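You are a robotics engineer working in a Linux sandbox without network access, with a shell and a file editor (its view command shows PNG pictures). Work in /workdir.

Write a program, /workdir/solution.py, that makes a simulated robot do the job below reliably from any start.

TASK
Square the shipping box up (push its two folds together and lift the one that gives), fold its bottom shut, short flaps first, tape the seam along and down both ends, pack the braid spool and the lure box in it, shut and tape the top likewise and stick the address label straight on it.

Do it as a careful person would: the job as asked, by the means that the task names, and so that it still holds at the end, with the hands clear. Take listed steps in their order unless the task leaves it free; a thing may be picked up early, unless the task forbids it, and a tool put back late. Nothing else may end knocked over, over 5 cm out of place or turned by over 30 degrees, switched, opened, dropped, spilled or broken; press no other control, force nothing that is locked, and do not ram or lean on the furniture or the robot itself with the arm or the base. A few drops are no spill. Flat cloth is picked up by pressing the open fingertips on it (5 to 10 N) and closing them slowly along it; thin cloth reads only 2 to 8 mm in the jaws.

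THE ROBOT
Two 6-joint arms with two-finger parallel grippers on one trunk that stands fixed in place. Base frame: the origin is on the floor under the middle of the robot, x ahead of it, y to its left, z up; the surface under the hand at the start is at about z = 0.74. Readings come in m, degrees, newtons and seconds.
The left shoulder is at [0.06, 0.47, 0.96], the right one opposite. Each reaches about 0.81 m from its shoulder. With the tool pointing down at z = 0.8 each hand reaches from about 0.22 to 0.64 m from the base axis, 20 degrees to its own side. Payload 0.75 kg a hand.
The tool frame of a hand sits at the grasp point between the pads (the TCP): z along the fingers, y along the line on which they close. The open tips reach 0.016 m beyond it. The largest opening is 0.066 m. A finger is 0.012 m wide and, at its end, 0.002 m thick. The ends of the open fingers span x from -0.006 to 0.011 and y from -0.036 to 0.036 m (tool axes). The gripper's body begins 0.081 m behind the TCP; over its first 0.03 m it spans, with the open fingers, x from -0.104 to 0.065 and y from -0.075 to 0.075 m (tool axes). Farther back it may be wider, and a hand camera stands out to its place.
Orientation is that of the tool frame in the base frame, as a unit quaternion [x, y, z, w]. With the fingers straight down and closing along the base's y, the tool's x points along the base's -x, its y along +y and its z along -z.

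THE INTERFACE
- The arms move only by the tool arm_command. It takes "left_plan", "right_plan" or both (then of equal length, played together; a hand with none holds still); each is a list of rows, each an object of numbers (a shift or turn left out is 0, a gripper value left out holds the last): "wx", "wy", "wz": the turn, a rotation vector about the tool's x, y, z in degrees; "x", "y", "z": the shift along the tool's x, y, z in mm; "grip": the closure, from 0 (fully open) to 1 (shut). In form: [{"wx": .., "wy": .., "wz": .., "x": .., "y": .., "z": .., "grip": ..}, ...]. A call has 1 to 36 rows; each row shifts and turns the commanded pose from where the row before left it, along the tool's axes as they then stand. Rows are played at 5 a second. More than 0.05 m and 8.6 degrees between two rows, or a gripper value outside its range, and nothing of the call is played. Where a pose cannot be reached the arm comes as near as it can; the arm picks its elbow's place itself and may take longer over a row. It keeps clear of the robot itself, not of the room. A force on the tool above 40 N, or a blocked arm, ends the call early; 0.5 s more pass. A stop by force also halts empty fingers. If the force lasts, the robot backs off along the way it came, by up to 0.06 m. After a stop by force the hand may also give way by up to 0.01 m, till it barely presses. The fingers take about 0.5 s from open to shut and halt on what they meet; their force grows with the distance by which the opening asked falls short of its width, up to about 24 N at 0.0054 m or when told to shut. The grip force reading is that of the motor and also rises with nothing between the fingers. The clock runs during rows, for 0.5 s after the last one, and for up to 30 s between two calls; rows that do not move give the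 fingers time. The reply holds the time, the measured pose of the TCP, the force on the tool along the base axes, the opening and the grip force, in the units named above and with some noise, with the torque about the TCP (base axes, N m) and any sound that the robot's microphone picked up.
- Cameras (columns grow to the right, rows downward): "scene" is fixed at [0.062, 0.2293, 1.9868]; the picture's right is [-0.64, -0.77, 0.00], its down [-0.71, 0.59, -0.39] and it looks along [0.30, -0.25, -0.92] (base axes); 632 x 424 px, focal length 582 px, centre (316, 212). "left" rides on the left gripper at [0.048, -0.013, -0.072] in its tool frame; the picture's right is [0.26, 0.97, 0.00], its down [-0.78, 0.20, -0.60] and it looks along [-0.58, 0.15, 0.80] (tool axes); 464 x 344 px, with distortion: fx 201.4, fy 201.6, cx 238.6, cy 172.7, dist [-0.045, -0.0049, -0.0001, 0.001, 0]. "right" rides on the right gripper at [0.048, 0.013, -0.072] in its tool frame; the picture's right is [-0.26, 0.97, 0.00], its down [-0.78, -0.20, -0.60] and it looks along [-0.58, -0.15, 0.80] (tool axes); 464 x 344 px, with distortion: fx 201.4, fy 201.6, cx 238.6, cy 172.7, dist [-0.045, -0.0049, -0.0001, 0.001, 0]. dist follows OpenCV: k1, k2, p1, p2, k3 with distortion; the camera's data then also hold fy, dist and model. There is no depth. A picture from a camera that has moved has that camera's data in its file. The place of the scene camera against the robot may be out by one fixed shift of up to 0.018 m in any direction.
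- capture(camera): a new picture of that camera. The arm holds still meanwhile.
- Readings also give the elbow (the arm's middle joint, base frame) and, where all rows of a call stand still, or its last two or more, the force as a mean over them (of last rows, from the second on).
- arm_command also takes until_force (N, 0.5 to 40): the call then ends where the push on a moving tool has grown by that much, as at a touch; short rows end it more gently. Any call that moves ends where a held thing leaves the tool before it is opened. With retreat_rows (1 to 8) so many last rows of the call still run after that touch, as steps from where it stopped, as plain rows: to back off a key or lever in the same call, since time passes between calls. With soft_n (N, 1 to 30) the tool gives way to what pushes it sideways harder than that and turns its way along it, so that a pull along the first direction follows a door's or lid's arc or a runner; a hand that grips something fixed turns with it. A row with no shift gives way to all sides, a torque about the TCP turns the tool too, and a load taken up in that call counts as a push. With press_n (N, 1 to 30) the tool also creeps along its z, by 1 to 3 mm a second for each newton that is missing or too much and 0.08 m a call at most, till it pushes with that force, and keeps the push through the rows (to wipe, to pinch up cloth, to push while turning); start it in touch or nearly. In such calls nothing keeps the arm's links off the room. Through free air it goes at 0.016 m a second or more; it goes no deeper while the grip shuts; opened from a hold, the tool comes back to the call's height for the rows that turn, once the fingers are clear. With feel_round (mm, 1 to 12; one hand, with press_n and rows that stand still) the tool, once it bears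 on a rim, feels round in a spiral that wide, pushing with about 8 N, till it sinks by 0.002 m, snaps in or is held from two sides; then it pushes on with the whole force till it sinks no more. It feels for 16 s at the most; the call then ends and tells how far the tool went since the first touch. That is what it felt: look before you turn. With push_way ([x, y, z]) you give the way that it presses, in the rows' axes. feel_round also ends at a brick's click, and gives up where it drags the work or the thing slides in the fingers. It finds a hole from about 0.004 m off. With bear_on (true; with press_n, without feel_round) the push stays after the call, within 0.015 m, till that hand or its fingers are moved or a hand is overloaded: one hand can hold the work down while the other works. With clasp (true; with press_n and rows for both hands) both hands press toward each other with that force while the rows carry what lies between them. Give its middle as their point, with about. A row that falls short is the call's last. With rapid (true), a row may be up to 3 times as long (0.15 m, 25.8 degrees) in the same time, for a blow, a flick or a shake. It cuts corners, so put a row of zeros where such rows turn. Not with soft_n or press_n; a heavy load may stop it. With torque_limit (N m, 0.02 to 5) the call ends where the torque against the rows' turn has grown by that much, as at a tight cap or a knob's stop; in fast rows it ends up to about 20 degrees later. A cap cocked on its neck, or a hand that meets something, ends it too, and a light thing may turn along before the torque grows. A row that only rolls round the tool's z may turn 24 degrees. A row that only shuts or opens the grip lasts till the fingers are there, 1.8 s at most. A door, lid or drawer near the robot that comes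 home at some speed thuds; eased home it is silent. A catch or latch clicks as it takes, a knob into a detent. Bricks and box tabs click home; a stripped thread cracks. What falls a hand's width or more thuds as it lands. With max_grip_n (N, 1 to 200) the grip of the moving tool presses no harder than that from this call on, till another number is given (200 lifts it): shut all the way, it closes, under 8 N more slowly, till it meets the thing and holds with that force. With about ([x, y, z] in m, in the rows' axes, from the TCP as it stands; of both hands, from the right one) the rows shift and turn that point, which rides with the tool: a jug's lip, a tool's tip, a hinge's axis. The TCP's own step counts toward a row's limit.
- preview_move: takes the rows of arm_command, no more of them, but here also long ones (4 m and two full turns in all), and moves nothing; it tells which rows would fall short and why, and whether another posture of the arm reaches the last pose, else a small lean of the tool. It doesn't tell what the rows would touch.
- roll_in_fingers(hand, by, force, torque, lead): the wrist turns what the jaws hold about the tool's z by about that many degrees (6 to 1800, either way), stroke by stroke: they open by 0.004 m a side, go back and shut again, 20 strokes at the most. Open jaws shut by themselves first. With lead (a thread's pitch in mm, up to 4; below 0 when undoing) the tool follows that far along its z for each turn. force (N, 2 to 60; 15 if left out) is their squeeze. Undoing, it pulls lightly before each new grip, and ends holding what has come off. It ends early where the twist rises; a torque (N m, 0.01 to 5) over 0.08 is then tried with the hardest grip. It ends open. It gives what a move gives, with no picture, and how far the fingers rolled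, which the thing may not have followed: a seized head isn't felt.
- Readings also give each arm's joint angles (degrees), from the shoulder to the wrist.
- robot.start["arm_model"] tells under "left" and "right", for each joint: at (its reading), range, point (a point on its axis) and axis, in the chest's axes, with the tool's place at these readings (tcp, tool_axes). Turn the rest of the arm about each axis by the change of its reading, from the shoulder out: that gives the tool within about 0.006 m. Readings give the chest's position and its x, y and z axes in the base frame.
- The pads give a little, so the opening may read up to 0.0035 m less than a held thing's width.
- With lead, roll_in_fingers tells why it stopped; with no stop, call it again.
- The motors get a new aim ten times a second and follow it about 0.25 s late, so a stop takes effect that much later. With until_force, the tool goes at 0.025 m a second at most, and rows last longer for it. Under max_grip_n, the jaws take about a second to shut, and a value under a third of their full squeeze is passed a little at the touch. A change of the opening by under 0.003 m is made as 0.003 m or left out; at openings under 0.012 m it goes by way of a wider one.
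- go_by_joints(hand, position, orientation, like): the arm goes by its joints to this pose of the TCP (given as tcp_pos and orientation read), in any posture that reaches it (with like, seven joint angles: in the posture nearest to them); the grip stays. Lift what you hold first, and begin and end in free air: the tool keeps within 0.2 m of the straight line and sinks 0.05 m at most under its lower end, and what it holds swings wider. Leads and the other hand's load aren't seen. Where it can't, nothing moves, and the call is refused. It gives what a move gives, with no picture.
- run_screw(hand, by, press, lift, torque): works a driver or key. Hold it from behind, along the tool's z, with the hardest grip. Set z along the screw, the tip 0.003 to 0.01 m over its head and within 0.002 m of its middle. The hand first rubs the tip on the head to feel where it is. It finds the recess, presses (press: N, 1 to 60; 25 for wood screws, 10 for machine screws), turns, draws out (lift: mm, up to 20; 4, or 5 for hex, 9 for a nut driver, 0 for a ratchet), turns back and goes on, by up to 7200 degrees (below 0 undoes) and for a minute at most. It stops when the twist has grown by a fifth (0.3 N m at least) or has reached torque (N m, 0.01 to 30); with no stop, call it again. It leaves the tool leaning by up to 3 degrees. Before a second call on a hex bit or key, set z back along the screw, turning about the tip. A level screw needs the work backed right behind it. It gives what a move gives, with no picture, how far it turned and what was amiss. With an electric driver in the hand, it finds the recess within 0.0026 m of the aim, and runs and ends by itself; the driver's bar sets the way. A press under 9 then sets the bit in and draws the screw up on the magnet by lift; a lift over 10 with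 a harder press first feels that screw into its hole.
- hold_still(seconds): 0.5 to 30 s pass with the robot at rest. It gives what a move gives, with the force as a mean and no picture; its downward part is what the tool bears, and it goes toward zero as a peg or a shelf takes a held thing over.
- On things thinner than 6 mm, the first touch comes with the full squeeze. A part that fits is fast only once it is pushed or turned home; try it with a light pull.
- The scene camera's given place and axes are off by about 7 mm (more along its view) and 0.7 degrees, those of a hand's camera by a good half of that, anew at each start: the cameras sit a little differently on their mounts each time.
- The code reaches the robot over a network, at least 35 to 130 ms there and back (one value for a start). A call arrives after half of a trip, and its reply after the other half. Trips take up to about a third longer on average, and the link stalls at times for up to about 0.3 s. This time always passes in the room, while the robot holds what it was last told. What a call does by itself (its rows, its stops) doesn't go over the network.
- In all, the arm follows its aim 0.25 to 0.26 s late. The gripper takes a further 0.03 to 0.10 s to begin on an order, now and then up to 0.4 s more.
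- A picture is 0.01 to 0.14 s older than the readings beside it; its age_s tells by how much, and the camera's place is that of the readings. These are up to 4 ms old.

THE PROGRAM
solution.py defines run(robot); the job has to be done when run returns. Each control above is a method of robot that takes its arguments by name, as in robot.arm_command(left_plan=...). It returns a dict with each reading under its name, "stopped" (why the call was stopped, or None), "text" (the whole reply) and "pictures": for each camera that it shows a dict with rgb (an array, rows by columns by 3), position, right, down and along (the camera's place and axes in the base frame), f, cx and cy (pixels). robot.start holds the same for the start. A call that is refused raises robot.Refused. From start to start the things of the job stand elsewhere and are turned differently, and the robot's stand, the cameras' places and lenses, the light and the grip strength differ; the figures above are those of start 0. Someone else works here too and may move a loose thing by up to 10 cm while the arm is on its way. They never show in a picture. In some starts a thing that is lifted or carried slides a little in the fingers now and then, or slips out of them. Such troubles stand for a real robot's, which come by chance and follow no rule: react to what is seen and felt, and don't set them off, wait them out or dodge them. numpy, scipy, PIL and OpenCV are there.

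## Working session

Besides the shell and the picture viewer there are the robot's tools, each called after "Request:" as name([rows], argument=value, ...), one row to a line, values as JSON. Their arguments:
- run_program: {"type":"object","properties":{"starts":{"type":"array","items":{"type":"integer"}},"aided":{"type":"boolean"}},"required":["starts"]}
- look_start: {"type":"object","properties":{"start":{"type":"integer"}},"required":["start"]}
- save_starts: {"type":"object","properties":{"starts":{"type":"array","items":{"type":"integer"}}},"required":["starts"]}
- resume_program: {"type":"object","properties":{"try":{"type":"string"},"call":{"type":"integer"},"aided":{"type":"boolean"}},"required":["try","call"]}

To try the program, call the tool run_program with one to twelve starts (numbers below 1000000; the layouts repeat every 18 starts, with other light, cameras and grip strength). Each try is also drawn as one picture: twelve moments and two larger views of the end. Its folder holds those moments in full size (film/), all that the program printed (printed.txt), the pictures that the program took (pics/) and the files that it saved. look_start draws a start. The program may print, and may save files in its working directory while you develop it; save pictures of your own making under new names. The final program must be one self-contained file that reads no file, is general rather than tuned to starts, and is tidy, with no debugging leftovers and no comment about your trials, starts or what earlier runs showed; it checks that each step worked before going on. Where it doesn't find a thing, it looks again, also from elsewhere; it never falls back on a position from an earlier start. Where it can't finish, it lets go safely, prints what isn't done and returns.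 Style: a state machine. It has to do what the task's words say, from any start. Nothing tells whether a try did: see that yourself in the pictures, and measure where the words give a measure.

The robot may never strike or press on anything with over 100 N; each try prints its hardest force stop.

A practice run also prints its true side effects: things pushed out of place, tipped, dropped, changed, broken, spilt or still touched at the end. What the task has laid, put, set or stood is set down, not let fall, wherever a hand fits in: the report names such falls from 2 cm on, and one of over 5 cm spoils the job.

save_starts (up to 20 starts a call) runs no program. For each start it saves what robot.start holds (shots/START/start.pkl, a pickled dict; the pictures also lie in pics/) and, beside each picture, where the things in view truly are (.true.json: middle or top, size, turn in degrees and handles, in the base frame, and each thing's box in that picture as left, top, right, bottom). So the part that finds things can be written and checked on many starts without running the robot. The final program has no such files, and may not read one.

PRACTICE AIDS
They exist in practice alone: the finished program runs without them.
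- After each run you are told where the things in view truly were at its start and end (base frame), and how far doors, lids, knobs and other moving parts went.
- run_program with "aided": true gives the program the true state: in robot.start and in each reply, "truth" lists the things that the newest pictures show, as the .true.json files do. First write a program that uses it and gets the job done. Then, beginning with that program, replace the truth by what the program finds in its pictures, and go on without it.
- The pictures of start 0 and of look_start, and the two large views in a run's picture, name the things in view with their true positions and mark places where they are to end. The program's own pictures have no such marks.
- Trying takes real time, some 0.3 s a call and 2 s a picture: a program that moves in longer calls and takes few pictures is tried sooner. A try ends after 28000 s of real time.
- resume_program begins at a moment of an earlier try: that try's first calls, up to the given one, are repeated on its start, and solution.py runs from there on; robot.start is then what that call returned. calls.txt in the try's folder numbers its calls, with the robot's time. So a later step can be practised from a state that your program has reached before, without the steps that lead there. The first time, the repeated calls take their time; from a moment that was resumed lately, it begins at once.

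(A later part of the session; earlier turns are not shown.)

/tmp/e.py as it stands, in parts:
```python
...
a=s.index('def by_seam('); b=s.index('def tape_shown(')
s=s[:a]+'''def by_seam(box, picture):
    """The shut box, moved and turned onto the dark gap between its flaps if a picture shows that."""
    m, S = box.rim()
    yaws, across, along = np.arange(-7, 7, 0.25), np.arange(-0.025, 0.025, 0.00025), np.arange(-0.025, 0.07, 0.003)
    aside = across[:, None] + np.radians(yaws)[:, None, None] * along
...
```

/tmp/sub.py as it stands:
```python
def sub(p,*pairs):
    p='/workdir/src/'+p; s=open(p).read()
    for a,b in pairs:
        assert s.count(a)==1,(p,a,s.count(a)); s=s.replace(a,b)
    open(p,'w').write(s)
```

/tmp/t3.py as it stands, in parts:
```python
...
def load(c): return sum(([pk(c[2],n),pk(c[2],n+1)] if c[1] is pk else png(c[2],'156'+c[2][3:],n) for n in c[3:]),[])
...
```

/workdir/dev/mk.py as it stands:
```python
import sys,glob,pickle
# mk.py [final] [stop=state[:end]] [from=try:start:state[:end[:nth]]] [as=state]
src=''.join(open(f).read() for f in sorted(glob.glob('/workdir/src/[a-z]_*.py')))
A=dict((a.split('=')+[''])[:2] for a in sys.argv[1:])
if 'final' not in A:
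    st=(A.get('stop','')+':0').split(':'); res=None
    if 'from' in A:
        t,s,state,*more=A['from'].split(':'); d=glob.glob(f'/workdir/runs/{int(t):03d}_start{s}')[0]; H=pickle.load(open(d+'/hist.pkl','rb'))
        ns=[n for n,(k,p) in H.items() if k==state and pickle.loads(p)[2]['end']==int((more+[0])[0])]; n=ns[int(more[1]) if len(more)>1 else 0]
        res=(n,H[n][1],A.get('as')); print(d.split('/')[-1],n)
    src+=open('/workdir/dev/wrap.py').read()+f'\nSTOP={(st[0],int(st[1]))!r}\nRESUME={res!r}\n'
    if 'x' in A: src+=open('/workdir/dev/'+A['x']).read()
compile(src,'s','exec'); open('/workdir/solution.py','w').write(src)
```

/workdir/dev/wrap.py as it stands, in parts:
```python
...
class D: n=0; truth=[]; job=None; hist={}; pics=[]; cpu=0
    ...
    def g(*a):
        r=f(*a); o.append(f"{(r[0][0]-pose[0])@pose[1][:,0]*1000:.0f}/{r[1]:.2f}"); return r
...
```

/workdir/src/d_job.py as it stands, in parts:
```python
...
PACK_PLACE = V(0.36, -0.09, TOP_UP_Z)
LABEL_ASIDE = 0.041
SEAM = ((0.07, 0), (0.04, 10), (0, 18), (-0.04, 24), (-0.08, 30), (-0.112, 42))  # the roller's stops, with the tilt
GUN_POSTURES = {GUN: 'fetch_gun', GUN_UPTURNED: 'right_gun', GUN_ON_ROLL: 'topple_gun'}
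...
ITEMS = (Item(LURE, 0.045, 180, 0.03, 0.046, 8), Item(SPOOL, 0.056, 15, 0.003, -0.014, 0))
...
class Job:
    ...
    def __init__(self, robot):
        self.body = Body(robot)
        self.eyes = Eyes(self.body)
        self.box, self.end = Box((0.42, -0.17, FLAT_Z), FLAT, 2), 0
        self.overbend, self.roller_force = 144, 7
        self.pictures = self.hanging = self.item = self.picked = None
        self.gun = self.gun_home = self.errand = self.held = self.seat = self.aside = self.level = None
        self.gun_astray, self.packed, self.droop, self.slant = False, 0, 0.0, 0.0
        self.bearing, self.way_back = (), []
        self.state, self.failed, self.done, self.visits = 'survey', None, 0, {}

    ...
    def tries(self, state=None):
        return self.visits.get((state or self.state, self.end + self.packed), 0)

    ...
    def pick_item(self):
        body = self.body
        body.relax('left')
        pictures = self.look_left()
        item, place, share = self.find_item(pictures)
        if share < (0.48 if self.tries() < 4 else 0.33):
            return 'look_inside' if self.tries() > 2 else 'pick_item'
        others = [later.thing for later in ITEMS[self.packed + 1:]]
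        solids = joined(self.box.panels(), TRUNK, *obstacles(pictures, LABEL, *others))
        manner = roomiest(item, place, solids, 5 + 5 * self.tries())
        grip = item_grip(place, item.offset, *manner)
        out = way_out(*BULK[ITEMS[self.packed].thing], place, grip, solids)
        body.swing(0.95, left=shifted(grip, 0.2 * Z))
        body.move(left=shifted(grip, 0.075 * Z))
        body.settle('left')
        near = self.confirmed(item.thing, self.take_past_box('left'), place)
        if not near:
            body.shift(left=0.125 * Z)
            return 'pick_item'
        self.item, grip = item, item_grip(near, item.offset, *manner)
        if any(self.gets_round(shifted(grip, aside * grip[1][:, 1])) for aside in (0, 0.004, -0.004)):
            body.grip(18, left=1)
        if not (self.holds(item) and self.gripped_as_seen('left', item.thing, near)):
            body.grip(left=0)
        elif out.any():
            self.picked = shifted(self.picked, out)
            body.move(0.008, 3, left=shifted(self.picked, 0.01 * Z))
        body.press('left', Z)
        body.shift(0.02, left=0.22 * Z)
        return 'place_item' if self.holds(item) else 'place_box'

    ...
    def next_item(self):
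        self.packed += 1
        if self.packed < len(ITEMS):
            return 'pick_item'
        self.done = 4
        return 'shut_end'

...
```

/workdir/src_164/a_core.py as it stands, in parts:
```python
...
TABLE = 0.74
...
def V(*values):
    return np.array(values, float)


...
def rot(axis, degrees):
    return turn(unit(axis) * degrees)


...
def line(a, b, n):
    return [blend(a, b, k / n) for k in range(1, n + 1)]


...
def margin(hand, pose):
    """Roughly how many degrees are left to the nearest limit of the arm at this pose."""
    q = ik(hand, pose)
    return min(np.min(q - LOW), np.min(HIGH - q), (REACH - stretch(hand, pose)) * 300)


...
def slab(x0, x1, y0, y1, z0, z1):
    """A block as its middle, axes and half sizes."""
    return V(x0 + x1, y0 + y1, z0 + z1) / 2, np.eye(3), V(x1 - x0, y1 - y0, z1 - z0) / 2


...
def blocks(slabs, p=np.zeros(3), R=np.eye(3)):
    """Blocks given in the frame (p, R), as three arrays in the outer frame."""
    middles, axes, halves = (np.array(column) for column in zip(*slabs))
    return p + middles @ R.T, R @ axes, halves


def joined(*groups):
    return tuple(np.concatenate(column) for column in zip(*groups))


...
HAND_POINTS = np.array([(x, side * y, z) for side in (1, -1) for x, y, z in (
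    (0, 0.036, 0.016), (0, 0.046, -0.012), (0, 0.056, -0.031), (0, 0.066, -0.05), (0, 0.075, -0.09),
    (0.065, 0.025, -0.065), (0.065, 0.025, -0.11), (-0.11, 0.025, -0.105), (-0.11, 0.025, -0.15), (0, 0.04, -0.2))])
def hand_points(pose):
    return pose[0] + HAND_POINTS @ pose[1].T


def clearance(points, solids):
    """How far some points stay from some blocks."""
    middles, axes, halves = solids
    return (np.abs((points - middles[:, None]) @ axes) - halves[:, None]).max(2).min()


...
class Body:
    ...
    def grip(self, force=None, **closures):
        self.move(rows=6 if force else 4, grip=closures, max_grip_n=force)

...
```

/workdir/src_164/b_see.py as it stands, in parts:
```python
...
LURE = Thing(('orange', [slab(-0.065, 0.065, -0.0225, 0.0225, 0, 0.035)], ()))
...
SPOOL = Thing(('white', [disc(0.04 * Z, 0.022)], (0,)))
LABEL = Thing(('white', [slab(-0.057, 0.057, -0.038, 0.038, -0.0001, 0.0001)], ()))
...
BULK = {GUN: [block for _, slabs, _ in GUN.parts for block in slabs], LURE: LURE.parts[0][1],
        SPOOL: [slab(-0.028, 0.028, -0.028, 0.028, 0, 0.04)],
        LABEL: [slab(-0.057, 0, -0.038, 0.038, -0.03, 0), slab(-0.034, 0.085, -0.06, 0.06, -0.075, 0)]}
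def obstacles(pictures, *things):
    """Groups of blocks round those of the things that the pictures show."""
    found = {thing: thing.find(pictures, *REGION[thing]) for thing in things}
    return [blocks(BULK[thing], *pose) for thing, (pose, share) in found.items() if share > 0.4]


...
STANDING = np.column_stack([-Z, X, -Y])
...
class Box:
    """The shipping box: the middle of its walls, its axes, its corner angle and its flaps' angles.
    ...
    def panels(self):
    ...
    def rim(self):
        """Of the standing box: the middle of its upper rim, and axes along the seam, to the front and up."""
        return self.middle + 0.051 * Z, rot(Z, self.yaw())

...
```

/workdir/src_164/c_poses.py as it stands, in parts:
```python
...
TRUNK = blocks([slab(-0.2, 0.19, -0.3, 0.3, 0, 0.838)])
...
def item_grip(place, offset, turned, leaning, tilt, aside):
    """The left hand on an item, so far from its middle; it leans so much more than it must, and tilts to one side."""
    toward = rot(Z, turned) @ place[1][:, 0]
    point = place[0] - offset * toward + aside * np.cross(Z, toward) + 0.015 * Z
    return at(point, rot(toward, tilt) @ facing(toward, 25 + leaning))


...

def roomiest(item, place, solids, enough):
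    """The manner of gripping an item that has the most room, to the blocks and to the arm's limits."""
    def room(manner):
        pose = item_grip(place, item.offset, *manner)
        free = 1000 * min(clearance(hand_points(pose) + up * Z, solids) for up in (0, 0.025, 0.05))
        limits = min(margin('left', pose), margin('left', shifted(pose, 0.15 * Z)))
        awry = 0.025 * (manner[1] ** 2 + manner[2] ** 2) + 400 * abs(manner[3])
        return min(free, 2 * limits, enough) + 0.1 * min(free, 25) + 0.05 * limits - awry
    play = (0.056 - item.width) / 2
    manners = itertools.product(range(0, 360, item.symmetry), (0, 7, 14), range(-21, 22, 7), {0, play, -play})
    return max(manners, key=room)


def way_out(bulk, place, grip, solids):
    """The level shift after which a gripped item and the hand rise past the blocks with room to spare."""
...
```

Request:
run_program(starts=[278,260,242,275], aided=true)

```text
start 278: the program ran to its end; ended at 1082 s after 659 calls; force stops 0; side effects: none; picture: runs/165_start278/film.png
truly, at the start (base frame, m): shipping box middle [0.45, -0.14, 0.742], turned -90.0 degrees; braid spool middle [0.464, 0.036, 0.76], turned 100.0 degrees; shipping box inside top [0.405, -0.14, 0.828], turned -90.0 degrees; lure box middle [0.363, 0.125, 0.757], turned -11.0 degrees; address label middle [0.57, 0.09, 0.815], turned -90.0 degrees; shipping box back bottom flap middle [0.356, -0.31, 0.752], turned to 0.0 degrees (shut 90.0, open 0.0); shipping box front bottom flap middle [0.356, -0.14, 0.742], turned to 0.0 degrees (shut 90.0, open 0.0); shipping box left bottom flap middle [0.36, -0.105, 0.749], turned to 0.0 degrees (shut 90.0, open 0.0); shipping box back wall middle [0.45, -0.31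, 0.752], turned to 178.0 degrees (shut 90.0, open 0.0); shipping box left wall middle [0.45, -0.105, 0.749], turned to 2.0 degrees (shut 90.0, open 0.0); shipping box back top flap middle [0.544, -0.31, 0.752], turned to 0.0 degrees (shut 90.0, open 0.0); shipping box front top flap middle [0.544, -0.14, 0.742], turned to 0.0 degrees (shut 90.0, open 0.0); shipping box left top flap middle [0.54, -0.105, 0.749], turned to 0.0 degrees (shut 90.0, open 0.0); label feeder middle [0.596, 0.09, 0.777], turned -90.0 degrees; red tape gun middle [0.464, -0.541, 0.769], turned 10.0 degrees; leaflet middle [0.784, -0.225, 0.873], turned -90.0 degrees
truly, at the end (base frame, m): shipping box middle [0.364, -0.015, 0.792], turned 0.0 degrees; braid spool middle [0.36, -0.13, 0.763], turned 47.0 degrees; lure box middle [0.424, -0.098, 0.765], turned -89.0 degrees; address label middle [0.57, 0.09, 0.815], turned -90.0 degrees; shipping box front top flap middle [0.364, -0.016, 0.886], turned to 1.4 degrees (shut 90.0, open 0.0); shipping box back top flap middle [0.371, -0.187, 0.886], turned to 1.4 degrees (shut 90.0, open 0.0); shipping box left top flap middle [0.245, -0.102, 0.882], turned to -1.2 degrees (shut 90.0, open 0.0); shipping box right top flap middle [0.489, -0.102, 0.882], turned to 0.7 degrees (shut 90.0, open 0.0); shipping box back wall middle [0.371, -0.189, 0.792], turned to 92.2 degrees (shut 90.0, open 0.0); shipping box left wall middle [0.245, -0.102, 0.792], turned to 87.8 degrees (shut 90.0, open 0.0); shipping box right wall middle [0.489, -0.102, 0.792], turned to 87.8 degrees (shut 90.0, open 0.0); shipping box front bottom flap middle [0.364, -0.058, 0.742], turned to 90.0 degrees (shut 90.0, open 0.0); shipping box left bottom flap middle [0.289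, -0.1, 0.745], turned to 89.7 degrees (shut 90.0, open 0.0); shipping box back bottom flap middle [0.371, -0.145, 0.742], turned to 90.0 degrees (shut 90.0, open 0.0); shipping box right bottom flap middle [0.446, -0.103, 0.745], turned to 89.7 degrees (shut 90.0, open 0.0); red tape gun middle [0.466, -0.543, 0.769], turned 9.0 degrees
truly, parts that move: shipping box back bottom flap turns from 90 (shut) to 0 (open) degrees: 0 at the start, -12.5 to 90.3 on the way, 90 at the end; shipping box front bottom flap turns from 90 (shut) to 0 (open) degrees: 0 at the start, -11.2 to 90.3 on the way, 90 at the end; shipping box left bottom flap turns from 90 (shut) to 0 (open) degrees: 0 at the start, 0 to 143.8 on the way, 89.7 at the end; shipping box back wall turns from 90 (shut) to 0 (open) degrees: 178 at the start, 45 to 178 on the way, 92.2 at the end; shipping box left wall turns from 90 (shut) to 0 (open) degrees: 2 at the start, 2 to 135 on the way, 87.8 at the end; shipping box back top flap turns from 90 (shut) to 0 (open) degrees: 0 at the start, -2.4 to 1.8 on the way, 1.4 at the end; shipping box front top flap turns from 90 (shut) to 0 (open) degrees: 0 at the start, -1.5 to 7.7 on the way, 1.4 at the end; shipping box left top flap turns from 90 (shut) to 0 (open) degrees: 0 at the start, -1.7 to 0 on the way, -1.2 at the end
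Not done: fold the top shut, tape the top, stick the label on

start 260: the program ran to its end; ended at 724 s after 367 calls; force stops 0; side effects: none; picture: runs/165_start260/film.png
truly, at the start (base frame, m): braid spool middle [0.464, 0.036, 0.76], turned 100.0 degrees; shipping box inside top [0.405, -0.14, 0.828], turned -90.0 degrees; lure box middle [0.363, 0.125, 0.757], turned -11.0 degrees; address label middle [0.57, 0.09, 0.815], turned -90.0 degrees; shipping box back bottom flap middle [0.356, -0.31, 0.752], turned to 0.0 degrees (shut 90.0, open 0.0); shipping box front bottom flap middle [0.356, -0.14, 0.742], turned to 0.0 degrees (shut 90.0, open 0.0); shipping box left bottom flap middle [0.36, -0.105, 0.749], turned to 0.0 degrees (shut 90.0, open 0.0); shipping box back wall middle [0.45, -0.31, 0.752], turned to 178.0 degrees (shut 90.0, open 0.0); shipping box left wall middle [0.45, -0.105, 0.749], turned to 2.0 degrees (shut 90.0, open 0.0); label feeder middle [0.596, 0.09, 0.777], turned -90.0 degrees; shipping box back top flap middle [0.544, -0.31, 0.752], turned to 0.0 degrees (shut 90.0, open 0.0); shipping box front top flap middle [0.544, -0.14, 0.742], turned to 0.0 degrees (shut 90.0, open 0.0); shipping box left top flap middle [0.54, -0.105, 0.749], turned to 0.0 degrees (shut 90.0, open 0.0); red tape gun middle [0.464, -0.541, 0.769], turned 10.0 degrees; black crank grip middle [0.48, 0.435, 0.766], turned -90.0 degrees
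truly, at the end (base frame, m): shipping box middle [0.366, -0.004, 0.792], turned 0.0 degrees; braid spool middle [0.353, -0.119, 0.766], turned 58.0 degrees; lure box middle [0.423, -0.089, 0.765], turned -87.0 degrees; address label middle [0.57, 0.09, 0.815], turned -90.0 degrees; shipping box front top flap middle [0.366, -0.005, 0.886], turned to 1.0 degrees (shut 90.0, open 0.0); shipping box back top flap middle [0.372, -0.177, 0.886], turned to 0.9 degrees (shut 90.0, open 0.0); shipping box left top flap middle [0.246, -0.091, 0.882], turned to -1.2 degrees (shut 90.0, open 0.0); shipping box right top flap middle [0.49, -0.091, 0.882], turned to 0.7 degrees (shut 90.0, open 0.0); shipping box back wall middle [0.372, -0.178, 0.792], turned to 92.3 degrees (shut 90.0, open 0.0); shipping box left wall middle [0.247, -0.091, 0.792], turned to 87.7 degrees (shut 90.0, open 0.0); shipping box right wall middle [0.491, -0.091, 0.792], turned to 87.7 degrees (shut 90.0, open 0.0); shipping box front bottom flap middle [0.366, -0.047, 0.742], turned to 90.2 degrees (shut 90.0, open 0.0); shipping box left bottom flap middle [0.29, -0.089, 0.746], turned to 89.9 degrees (shut 90.0, open 0.0); shipping box back bottom flap middle [0.372, -0.134, 0.742], turned to 90.1 degrees (shut 90.0, open 0.0); shipping box right bottom flap middle [0.447, -0.092, 0.746], turned to 89.9 degrees (shut 90.0, open 0.0); label feeder middle [0.596, 0.09, 0.777], turned -90.0 degrees
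truly, parts that move: shipping box back bottom flap turns from 90 (shut) to 0 (open) degrees: 0 at the start, -12.5 to 90.3 on the way, 90.1 at the end; shipping box front bottom flap turns from 90 (shut) to 0 (open) degrees: 0 at the start, -11.1 to 90.3 on the way, 90.2 at the end; shipping box left bottom flap turns from 90 (shut) to 0 (open) degrees: 0 at the start, 0 to 144.1 on the way, 89.9 at the end; shipping box back wall turns from 90 (shut) to 0 (open) degrees: 178 at the start, 45 to 178 on the way, 92.3 at the end; shipping box left wall turns from 90 (shut) to 0 (open) degrees: 2 at the start, 2 to 135 on the way, 87.7 at the end; shipping box back top flap turns from 90 (shut) to 0 (open) degrees: 0 at the start, -1.9 to 1.7 on the way, 0.9 at the end; shipping box front top flap turns from 90 (shut) to 0 (open) degrees: 0 at the start, -0.1 to 6.2 on the way, 1 at the end; shipping box left top flap turns from 90 (shut) to 0 (open) degrees: 0 at the start, -1.6 to 0 on the way, -1.2 at the end
Not done: fold the top shut, tape the top, stick the label on

start 242: the program ran to its end; ended at 726 s after 366 calls; force stops 0; side effects: none; picture: runs/165_start242/film.png
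truly, at the start (base frame, m): braid spool middle [0.464, 0.036, 0.76], turned 100.0 degrees; shipping box inside top [0.405, -0.14, 0.828], turned -90.0 degrees; lure box middle [0.363, 0.125, 0.757], turned -11.0 degrees; address label middle [0.57, 0.09, 0.815], turned -90.0 degrees; shipping box back bottom flap middle [0.356, -0.31, 0.752], turned to 0.0 degrees (shut 90.0, open 0.0); shipping box front bottom flap middle [0.356, -0.14, 0.742], turned to 0.0 degrees (shut 90.0, open 0.0); shipping box left bottom flap middle [0.36, -0.105, 0.749], turned to 0.0 degrees (shut 90.0, open 0.0); shipping box back wall middle [0.45, -0.31, 0.752], turned to 178.0 degrees (shut 90.0, open 0.0); shipping box left wall middle [0.45, -0.105, 0.749], turned to 2.0 degrees (shut 90.0, open 0.0); shipping box back top flap middle [0.544, -0.31, 0.752], turned to 0.0 degrees (shut 90.0, open 0.0); shipping box front top flap middle [0.544, -0.14, 0.742], turned to 0.0 degrees (shut 90.0, open 0.0); shipping box left top flap middle [0.54, -0.105, 0.749], turned to 0.0 degrees (shut 90.0, open 0.0); red tape gun middle [0.464, -0.541, 0.769], turned 10.0 degrees; label feeder middle [0.596, 0.09, 0.777], turned -90.0 degrees
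truly, at the end (base frame, m): shipping box middle [0.371, -0.006, 0.792], turned 0.0 degrees; braid spool middle [0.359, -0.123, 0.766], turned 56.0 degrees; lure box middle [0.429, -0.097, 0.765], turned -89.0 degrees; address label middle [0.57, 0.09, 0.815], turned -90.0 degrees; shipping box front top flap middle [0.371, -0.006, 0.886], turned to 0.7 degrees (shut 90.0, open 0.0); shipping box back top flap middle [0.377, -0.179, 0.886], turned to 0.8 degrees (shut 90.0, open 0.0); shipping box left top flap middle [0.251, -0.092, 0.882], turned to -1.2 degrees (shut 90.0, open 0.0); shipping box right top flap middle [0.495, -0.093, 0.882], turned to 0.7 degrees (shut 90.0, open 0.0); shipping box back wall middle [0.377, -0.18, 0.792], turned to 92.3 degrees (shut 90.0, open 0.0); shipping box left wall middle [0.252, -0.092, 0.792], turned to 87.7 degrees (shut 90.0, open 0.0); shipping box right wall middle [0.496, -0.093, 0.792], turned to 87.7 degrees (shut 90.0, open 0.0); shipping box front bottom flap middle [0.371, -0.049, 0.742], turned to 90.2 degrees (shut 90.0, open 0.0); shipping box left bottom flap middle [0.295, -0.091, 0.746], turned to 89.9 degrees (shut 90.0, open 0.0); shipping box back bottom flap middle [0.377, -0.136, 0.742], turned to 90.1 degrees (shut 90.0, open 0.0); shipping box right bottom flap middle [0.453, -0.095, 0.746], turned to 89.9 degrees (shut 90.0, open 0.0); label feeder middle [0.596, 0.09, 0.777], turned -90.0 degrees
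truly, parts that move: shipping box back bottom flap turns from 90 (shut) to 0 (open) degrees: 0 at the start, -13.1 to 90.3 on the way, 90.1 at the end; shipping box front bottom flap turns from 90 (shut) to 0 (open) degrees: 0 at the start, -11.1 to 90.3 on the way, 90.2 at the end; shipping box left bottom flap turns from 90 (shut) to 0 (open) degrees: 0 at the start, 0 to 144.1 on the way, 89.9 at the end; shipping box back wall turns from 90 (shut) to 0 (open) degrees: 178 at the start, 45 to 178 on the way, 92.3 at the end; shipping box left wall turns from 90 (shut) to 0 (open) degrees: 2 at the start, 2 to 135 on the way, 87.7 at the end; shipping box back top flap turns from 90 (shut) to 0 (open) degrees: 0 at the start, -1.6 to 2 on the way, 0.8 at the end; shipping box front top flap turns from 90 (shut) to 0 (open) degrees: 0 at the start, -0.8 to 6.8 on the way, 0.7 at the end; shipping box left top flap turns from 90 (shut) to 0 (open) degrees: 0 at the start, -1.5 to 0 on the way, -1.2 at the end
Not done: fold the top shut, tape the top, stick the label on

start 275: the program ran to its end; ended at 836 s after 438 calls; force stops 0; side effects: none; picture: runs/165_start275/film.png
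truly, at the start (base frame, m): shipping box middle [0.385, -0.166, 0.742], turned -77.0 degrees; braid spool middle [0.399, 0.04, 0.76], turned 93.0 degrees; shipping box inside top [0.341, -0.176, 0.828], turned -77.0 degrees; lure box middle [0.338, 0.146, 0.757], turned -33.0 degrees; address label middle [0.56, 0.111, 0.815], turned -92.0 degrees; shipping box left wall middle [0.377, -0.132, 0.749], turned to 2.0 degrees (shut 90.0, open 0.0); shipping box left bottom flap middle [0.289, -0.152, 0.749], turned to 0.0 degrees (shut 90.0, open 0.0); shipping box front bottom flap middle [0.293, -0.187, 0.742], turned to 0.0 degrees (shut 90.0, open 0.0); shipping box back wall middle [0.423, -0.332, 0.752], turned to 178.0 degrees (shut 90.0, open 0.0); shipping box left top flap middle [0.464, -0.112, 0.749], turned to 0.0 degrees (shut 90.0, open 0.0); shipping box front top flap middle [0.476, -0.145, 0.742], turned to 0.0 degrees (shut 90.0, open 0.0); shipping box back bottom flap middle [0.331, -0.353, 0.752], turned to 0.0 degrees (shut 90.0, open 0.0); shipping box back top flap middle [0.514, -0.311, 0.752], turned to 0.0 degrees (shut 90.0, open 0.0); leaflet middle [0.725, -0.243, 0.873], turned -92.0 degrees; red tape gun middle [0.414, -0.545, 0.769], turned 7.0 degrees; label feeder middle [0.586, 0.11, 0.777], turned -92.0 degrees
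truly, at the end (base frame, m): shipping box middle [0.364, 0.003, 0.792], turned 1.0 degrees; braid spool middle [0.356, -0.102, 0.766], turned 99.0 degrees; shipping box inside top [0.365, -0.084, 0.748], turned 1.0 degrees; lure box middle [0.423, -0.083, 0.765], turned -87.0 degrees; address label middle [0.56, 0.111, 0.815], turned -92.0 degrees; shipping box front top flap middle [0.364, 0.002, 0.886], turned to 1.3 degrees (shut 90.0, open 0.0); shipping box back top flap middle [0.372, -0.17, 0.886], turned to 1.0 degrees (shut 90.0, open 0.0); shipping box left top flap middle [0.245, -0.085, 0.882], turned to -1.2 degrees (shut 90.0, open 0.0); shipping box right top flap middle [0.489, -0.082, 0.882], turned to 0.7 degrees (shut 90.0, open 0.0); shipping box back wall middle [0.372, -0.171, 0.792], turned to 92.0 degrees (shut 90.0, open 0.0); shipping box left wall middle [0.246, -0.085, 0.792], turned to 88.0 degrees (shut 90.0, open 0.0); shipping box right wall middle [0.49, -0.083, 0.792], turned to 88.0 degrees (shut 90.0, open 0.0); shipping box front bottom flap middle [0.365, -0.04, 0.742], turned to 90.2 degrees (shut 90.0, open 0.0); shipping box left bottom flap middle [0.289, -0.083, 0.746], turned to 89.9 degrees (shut 90.0, open 0.0); shipping box back bottom flap middle [0.371, -0.127, 0.742], turned to 90.1 degrees (shut 90.0, open 0.0); shipping box right bottom flap middle [0.447, -0.084, 0.746], turned to 89.9 degrees (shut 90.0, open 0.0)
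truly, parts that move: shipping box left wall turns from 90 (shut) to 0 (open) degrees: 2 at the start, 2 to 135 on the way, 88 at the end; shipping box left bottom flap turns from 90 (shut) to 0 (open) degrees: 0 at the start, 0 to 144.4 on the way, 89.9 at the end; shipping box front bottom flap turns from 90 (shut) to 0 (open) degrees: 0 at the start, -10.8 to 90.3 on the way, 90.2 at the end; shipping box back wall turns from 90 (shut) to 0 (open) degrees: 178 at the start, 45 to 178 on the way, 92 at the end; shipping box left top flap turns from 90 (shut) to 0 (open) degrees: 0 at the start, -1.4 to 0 on the way, -1.2 at the end; shipping box front top flap turns from 90 (shut) to 0 (open) degrees: 0 at the start, 0 to 7.3 on the way, 1.3 at the end; shipping box back bottom flap turns from 90 (shut) to 0 (open) degrees: 0 at the start, -11.6 to 90.3 on the way, 90.1 at the end; shipping box back top flap turns from 90 (shut) to 0 (open) degrees: 0 at the start, -1.7 to 3.1 on the way, 1 at the end
Trouble in fetch_gun: stopped in row 6 (right hand): the held thing left the tool; the commanded pose is now the measured one
Not done: fold the top shut, tape the top, stick the label on
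```

```bash
cd /workdir; for s in 278 260 242 275; do echo "-- $s"; grep "ROUND\|MANNER\|TROUBLE\|put_item" runs/165_start$s/log.txt | cut -c1-150; done
```

```text
-- 278
   MANNER (180, 0, 0, 0)
   ROUND True 386 121 770 at 386 118 769 item in tool 27 2 1
   MANNER (120, 7, -7, 0)
   ROUND False 460 40 768 at 462 37 798 item in tool 19 -4 32
   ROUND False 464 42 769 at 467 35 797 item in tool 20 -6 31
   ROUND False 457 38 768 at 459 35 799 item in tool 18 0 35
   MANNER (120, 7, -7, 0)
   ROUND False 462 39 768 at 464 29 798 item in tool 24 -1 29
   ROUND False 465 41 769 at 469 38 802 item in tool 20 -10 36
   ROUND False 459 37 768 at 461 29 798 item in tool 24 1 30
   MANNER (120, 7, -7, 0)
   ROUND False 461 38 768 at 465 30 797 item in tool 24 -3 29
   ROUND False 465 40 769 at 473 33 801 item in tool 20 -10 36
   ROUND False 458 36 768 at 462 29 798 item in tool 21 -2 32
   MANNER (105, 0, -21, 0)
   ROUND False 459 32 769 at 463 21 815 item in tool 32 -16 43
   ROUND False 463 33 770 at 466 20 815 item in tool 33 -18 41
   ROUND False 456 31 767 at 464 21 815 item in tool 32 -17 42
   MANNER (105, 0, -21, 0)
   ROUND False 459 32 769 at 462 21 815 item in tool 32 -15 43
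   ROUND False 463 33 770 at 467 22 815 item in tool 32 -21 41
   ROUND False 456 31 767 at 464 24 815 item in tool 30 -18 43
   MANNER (105, 0, -21, 0)
   ROUND False 459 32 769 at 461 21 815 item in tool 31 -15 43
   ROUND False 463 33 770 at 467 23 815 item in tool 31 -20 41
   ROUND False 456 31 767 at 461 21 815 item in tool 32 -15 44
   MANNER (120, 0, -7, 0)
   ROUND False 462 32 769 at 473 23 801 item in tool 28 -8 31
   ROUND False 466 34 770 at 471 22 801 item in tool 28 -7 31
   ROUND False 459 30 769 at 468 21 801 item in tool 28 -4 32
   MANNER (120, 0, -7, 0)
   ROUND False 462 32 769 at 472 21 801 item in tool 30 -7 30
   ROUND False 466 34 770 at 472 20 801 item in tool 28 -6 30
   ROUND False 459 30 769 at 465 19 801 item in tool 26 0 33
   MANNER (135, 7, 7, 0)
   ROUND True 464 34 768 at 462 32 768 item in tool -1 1 10
-- 260
   MANNER (180, 0, 0, 0)
   ROUND True 387 124 770 at 388 123 771 item in tool 29 -3 2
   MANNER (135, 7, 7, 0)
   ROUND True 464 43 768 at 459 44 765 item in tool -5 -2 9
-- 242
   MANNER (180, 0, 0, 0)
   ROUND True 387 123 770 at 385 123 769 item in tool 25 -3 2
   MANNER (135, 7, 7, 0)
   ROUND True 463 43 768 at 461 47 766 item in tool -5 -5 11
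-- 275
   TROUBLE in fetch_gun
   MANNER (180, 0, 0, 0)
   ROUND True 359 129 770 at 359 131 769 item in tool 29 0 0
   MANNER (90, 0, 0, 0)
   ROUND False 401 37 770 at 403 33 799 item in tool 24 -4 32
   ROUND False 405 37 770 at 409 34 799 item in tool 23 -10 32
   ROUND False 397 37 770 at 400 35 800 item in tool 22 -1 34
   MANNER (90, 14, 0, 0)
   ROUND True 401 40 767 at 400 35 769 item in tool 9 -1 4
```

```bash
cd /workdir; grep -n "ROUND" -B3 runs/165_start278/log.txt | grep "||" | sed 's/.*||//' | cut -c1-24 | uniq | head -12; grep -n "ROUND False" -A2 runs/165_start275/log.txt | grep cap | head -2; grep -n "ROUND False" -A2 runs/165_start278/log.txt | grep "cap scene" | sed -n '1p;10p;19p'; cat > /tmp/t6.py <<'E'
exec(open('/tmp/ld.py').read())
from PIL import ImageDraw
cases=[((120,7,-7),(462,37,798),-0.005,0),((105,0,-21),(463,21,815),-0.012,0),((120,0,-7),(472,22,801),-0.015,0),((90,0,0),(403,33,799),0.002,0),
((135,7,7),(462,32,768),-0.016,1),((135,7,7),(459,44,765),-0.005,1),((90,14,0),(400,35,769),0.002,1)]
im=Image.new('RGB',(1400,700),'white'); d=ImageDraw.Draw(im)
for m,p,y,ok in cases:
    R=item_grip((V(0,0,TABLE),np.eye(3)),0.003,*m,0)[1]; p=V(*p)/1000
    pts=[R.T@(V(x,y,0.928)-p)*1000 for x in np.linspace(0.25,0.485,9)]
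    print(ok,m,' '.join('(%d %d %d)'%tuple(q) for q in pts[3:]))
    d.line([(350+2*q[0],350-2*q[1]) for q in pts],fill='green' if ok else 'red')
    for q in pts: d.text((350+2*q[0],350-2*q[1]),'%d'%q[2],fill='black')
for q in HAND_POINTS*1000: d.text((350+2*q[0],350-2*q[1]),'*%d'%q[2],fill='blue')
im.save('/tmp/a.png')
E
python3 /tmp/t6.py; grep -n "hand_points" src/*.py | cut -c1-170
```

```text
 371 -89 793 yaw -0 up -
 372 -89 793 yaw -0 up -
 371 -89 793 yaw -0 up -
 369 -88 793 yaw -0 up -
 369 -87 793 yaw -0 up -
 368 -87 793 yaw -0 up -
 368 -87 793 yaw 0 up -1
 368 -89 793 yaw -0 up -
 369 -94 793 yaw -0 up -
 371 -96 793 yaw -0 up -
 372 -98 793 yaw -0 up -
 373 -99 793 yaw 0 up -1
617-#385 cap left
618-#386 cap scene
538-#351 cap scene
709-#456 cap scene
874-#555 cap scene
0 (120, 7, -7) (-54 -111 -136) (-65 -86 -125) (-76 -60 -115) (-87 -35 -104) (-98 -10 -94) (-109 14 -84)
0 (105, 0, -21) (-63 -80 -137) (-66 -53 -125) (-68 -27 -112) (-71 0 -100) (-74 25 -88) (-76 52 -75)
0 (120, 0, -7) (-28 -117 -143) (-40 -92 -134) (-52 -67 -125) (-64 -42 -116) (-76 -16 -107) (-88 8 -98)
0 (90, 0, 0) (-82 -64 -103) (-82 -35 -103) (-82 -6 -103) (-82 23 -103) (-82 52 -103) (-82 81 -103)
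1 (135, 7, 7) (-30 -140 -150) (-49 -119 -141) (-68 -98 -132) (-87 -78 -123) (-106 -57 -115) (-125 -37 -106)
1 (135, 7, 7) (-34 -139 -151) (-53 -118 -142) (-72 -97 -133) (-91 -77 -125) (-110 -56 -116) (-129 -36 -107)
1 (90, 14, 0) (-125 -61 -102) (-125 -32 -102) (-125 -3 -102) (-125 26 -102) (-125 55 -102) (-125 84 -102)
src/a_core.py:216:def hand_points(pose):
src/a_core.py:401:        points = np.array([hand_points(pose) for pose in path])
src/c_poses.py:64:        points = np.vstack([footprint(goal), *map(hand_points, hands)])
src/c_poses.py:218:        free = 1000 * min(clearance(hand_points(pose) + up * Z, solids) for up in (0, 0.025, 0.05))
src/c_poses.py:231:    points = np.vstack([place[0] + rim @ place[1].T, hand_points(grip)])
src/d_job.py:117:        while self.bearing and all(body.lag(hand)[2] < 0.007 and hand_points(body.want(hand))[:, 2].min() > 0.755
src/d_job.py:349:        room = clearance(hand_points(astride_flap(box)), TRUNK)
src/d_job.py:1020:        room = min(clearance(hand_points(pinch(x, 0)), self.box.panels()) for x in (-0.035, -0.01, 0.014))
```

```bash
cd /workdir; python3 - <<'E'
exec(open('/tmp/sub.py').read())
sub('d_job.py',('''        solids = joined(self.box.panels(), TRUNK, *obstacles(pictures, LABEL, *others))
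        manner = roomiest(item, place, solids, 5 + 5 * self.tries())
''','''        solids = joined(self.box.panels(), blocks([OPEN_BOX], *self.box.rim()), TRUNK,
                        *obstacles(pictures, LABEL, *others))
        manner = roomiest(item, place, solids, 5 + 5 * self.tries(), self.missed)
'''),('''            body.grip(18, left=1)
''','''            body.grip(18, left=1)
        else:
            self.missed.append(manner)
'''),('''        self.bearing, self.way_back = (), []
        self.state''','''        self.bearing, self.way_back, self.missed = (), [], []
        self.state'''),('''        self.packed += 1
''','''        self.packed, self.missed = self.packed + 1, []
'''),('''LABEL_ASIDE = 0.041
''','''OPEN_BOX = slab(-0.123, 0.123, -0.088, 0.088, -0.1, 0.085)  # the room that it takes up, from the middle of its rim
LABEL_ASIDE = 0.041
'''))
sub('c_poses.py',('''def roomiest(item, place, solids, enough):
    """The manner of gripping an item that has the most room, to the blocks and to the arm's limits."""
''','''def roomiest(item, place, solids, enough, missed):
    """The manner of gripping an item that has the most room, to the blocks and to the arm's limits,
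    and that is unlike those that have missed."""
'''),('''400 * abs(manner[3])
''','''400 * abs(manner[3])
        awry += 8 * sum(manner[:2] == other[:2] for other in missed)
'''))
E
ls shots | head -30 | tr '\n' ' '; python3 -c "
import json,glob
d=json.load(open(glob.glob('/workdir/shots/0/pics/*scene.true.json')[0])); print(str(d)[:600])"
```

```text
0 1 10 1001 1002 1003 1004 1005 1006 1007 1008 1009 1010 1011 1012 1013 1014 1015 1016 1017 1018 1019 1020 1021 1022 1023 1024 1025 1026 1027 {'time_s': 0.0, 'things': [{'name': 'shipping box', 'centre': [0.4, -0.09, 0.742], 'size': [0.24, 0.101, 0.004], 'yaw': -90.0, 'tilt': 0, 'foot_top_z': [0.74, 0.743]}, {'name': 'braid spool', 'centre': [0.358, 0.067, 0.76], 'size': [0.056, 0.056, 0.04], 'yaw': -87.0, 'tilt': 0, 'foot_top_z': [0.74, 0.78], 'box': [267, 274, 294, 305]}, {'name': 'shipping box inside', 'top': [0.355, -0.09, 0.828], 'size': [0.228, 0.158], 'yaw': -90.0}, {'name': 'lure box', 'centre': [0.29, 0.14, 0.757], 'size': [0.13, 0.045, 0.035], 'yaw': -87.0, 'tilt': 0, 'foot_top_z': [0.74, 0.775], 'box': [242, 306, 304, 368
```

```bash
cd /workdir; cat > /tmp/t7.py <<'E'
exec(open('/tmp/ld.py').read())
DENSE=np.array([(x,y,z) for x in np.linspace(-0.105,0.06,24) for y in (-0.025,0,0.025) for z in ([-0.103] if x<-0.03 else [-0.08])])
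for s in range(int(sys.argv[1]),18,2):
    T={t['name']:t for f in glob.glob(f'/workdir/shots/{s}/pics/*.true.json') for t in json.load(open(f))['things']}
    try: sp,lu,la=T['braid spool'],T['lure box'],T['address label']
    except KeyError: print(s,'n/a'); continue
    P={SPOOL:(V(*sp['centre'][:2],TABLE),np.eye(3)),LURE:(V(*lu['centre'][:2],TABLE),rot(Z,lu['yaw']))}
    box=Box(PACK_PLACE+V(0.008,0.003,0),STANDING,90,[0]*4+[90]*4); L=blocks(BULK[LABEL],V(*la['centre']),rot(Z,la['yaw']+90)); H=blocks([OPEN_BOX],*box.rim())
    o=f'{s:2d}'
    for item in ITEMS:
        extra=[blocks(BULK[SPOOL],*P[SPOOL])]*(item.thing is LURE); r=[]
        for hull in ([],[H]):
            solids=joined(box.panels(),TRUNK,L,*extra,*hull); m=roomiest(item,P[item.thing],solids,10,[]); g=item_grip(P[item.thing],item.offset,*m)
            out=way_out(*BULK[item.thing],P[item.thing],g,solids)
            r.append(f"{m[:3]} c{1000*clearance(hand_points(g),solids):.0f} d{1000*clearance(g[0]+DENSE@g[1].T,H):.0f} m{margin('left',g):.0f} o{1000*np.linalg.norm(out):.0f}")
        o+=' | '+r[0]+('' if r[0]==r[1] else ' => '+r[1])
    print(o,flush=True)
E
(OMP_NUM_THREADS=1 python3 /tmp/t7.py 0 & OMP_NUM_THREADS=1 python3 /tmp/t7.py 1; wait) | sort -n
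```

```text
 0 | (180, 0, 0) c17 d63 m43 o0 | (150, 0, 0) c18 d20 m35 o0
 1 | (0, 0, 0) c77 d248 m40 o0 | (150, 0, 0) c26 d130 m39 o0
 2 | (0, 0, 7) c12 d128 m46 o15 | (165, 0, 0) c33 d114 m38 o0
 3 | (0, 7, 7) c10 d14 m37 o15 | (135, 0, 0) c51 d58 m39 o0
 4 | (180, 0, 0) c58 d184 m44 o0 | (135, 0, 0) c29 d32 m34 o0
 5 | (180, 0, 0) c31 d83 m42 o0 | (90, 0, 0) c10 d-9 m27 o0 => (135, 7, 7) c11 d14 m32 o15
 6 | (180, 0, 0) c31 d40 m29 o0 | (90, 0, 0) c38 d139 m48 o0
 7 | (0, 0, 14) c9 d124 m46 o15 | (135, 0, 0) c41 d120 m43 o0
 8 | (180, 0, 0) c50 d85 m36 o0 | (120, 7, -7) c9 d-12 m26 o30 => (120, 14, 0) c11 d14 m26 o15
 9 | (0, 0, 0) c28 d195 m45 o0 | (150, 0, 0) c84 d162 m44 o0
10 | (180, 0, 0) c18 d75 m35 o0 | (135, 0, 0) c55 d151 m47 o0
11 | (180, 0, 0) c58 d88 m43 o0 | (150, 0, 0) c35 d108 m32 o15
12 | (0, 0, 7) c12 d114 m12 o0 | (150, 0, 0) c14 d16 m33 o0
13 | (0, 0, 0) c34 d64 m40 o0 | (135, 0, 0) c34 d48 m34 o0
14 | (180, 0, 0) c18 d48 m37 o0 | (135, 0, 0) c60 d82 m34 o0
15 | (180, 0, 0) c59 d118 m43 o0 | (150, 0, 0) c74 d149 m35 o0
16 | (180, 0, 0) c32 d94 m41 o0 | (135, 0, 0) c32 d117 m39 o0
17 | (0, 0, 0) c34 d144 m42 o0 | (135, 0, 0) c38 d41 m33 o0
```

```bash
cd /workdir; python3 dev/mk.py final; awk 'length>120' solution.py; python3 -c "import solution; print('ok')"; rm -rf __pycache__; grep -n "def pick_item" -A52 solution.py | cut -d- -f2- ; rm -rf src_166; cp -r src src_166; cp solution.py solution_final_166.py
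```

```text
ok
2154:    def pick_item(self):
        body = self.body
        body.relax('left')
        pictures = self.look_left()
        item, place, share = self.find_item(pictures)
        if share < (0.48 if self.tries() < 4 else 0.33):
            return 'look_inside' if self.tries() > 2 else 'pick_item'
        others = [later.thing for later in ITEMS[self.packed + 1:]]
        solids = joined(self.box.panels(), blocks([OPEN_BOX], *self.box.rim()), TRUNK,
                        *obstacles(pictures, LABEL, *others))
        manner = roomiest(item, place, solids, 5 + 5 * self.tries(), self.missed)
        grip = item_grip(place, item.offset, *manner)
        out = way_out(*BULK[ITEMS[self.packed].thing], place, grip, solids)
        body.swing(0.95, left=shifted(grip, 0.2 * Z))
        body.move(left=shifted(grip, 0.075 * Z))
        body.settle('left')
        near = self.confirmed(item.thing, self.take_past_box('left'), place)
        if not near:
            body.shift(left=0.125 * Z)
            return 'pick_item'
        self.item, grip = item, item_grip(near, item.offset, *manner)
        if any(self.gets_round(shifted(grip, aside * grip[1][:, 1])) for aside in (0, 0.004, -0.004)):
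            body.grip(18, left=1)
        else:
            self.missed.append(manner)
        if not (self.holds(item) and self.gripped_as_seen('left', item.thing, near)):
            body.grip(left=0)
        elif out.any():
            self.picked = shifted(self.picked, out)
            body.move(0.008, 3, left=shifted(self.picked, 0.01 * Z))
        body.press('left', Z)
        body.shift(0.02, left=0.22 * Z)
        return 'place_item' if self.holds(item) else 'place_box'

    def gets_round(self, grip):
        """Lowers the open left hand gently to a grip, and tells whether the fingers got down beside the item."""
        body, self.picked = self.body, grip
        body.move(left=shifted(grip, 0.045 * Z))
        body.settle('left')
        for up in (0.022, 0.011, 0):
            if body.lag('left')[2] < 0.004 + 0.003 * self.tries():
                body.move(0.01, left=shifted(grip, up * Z))
        return body.pose('left')[0][2] < grip[0][2] + 0.014

    def holds(self, item):
        return item.width - 0.014 < self.body.opening('left') < 0.06

    def place_item(self):
        body, item = self.body, self.item

        def over(z, leaning=25, across=-0.03):
            S = self.box.rim()[1]
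            R = lean(-S[:, 0], item.tilt, facing(S[:, 1], leaning))
```

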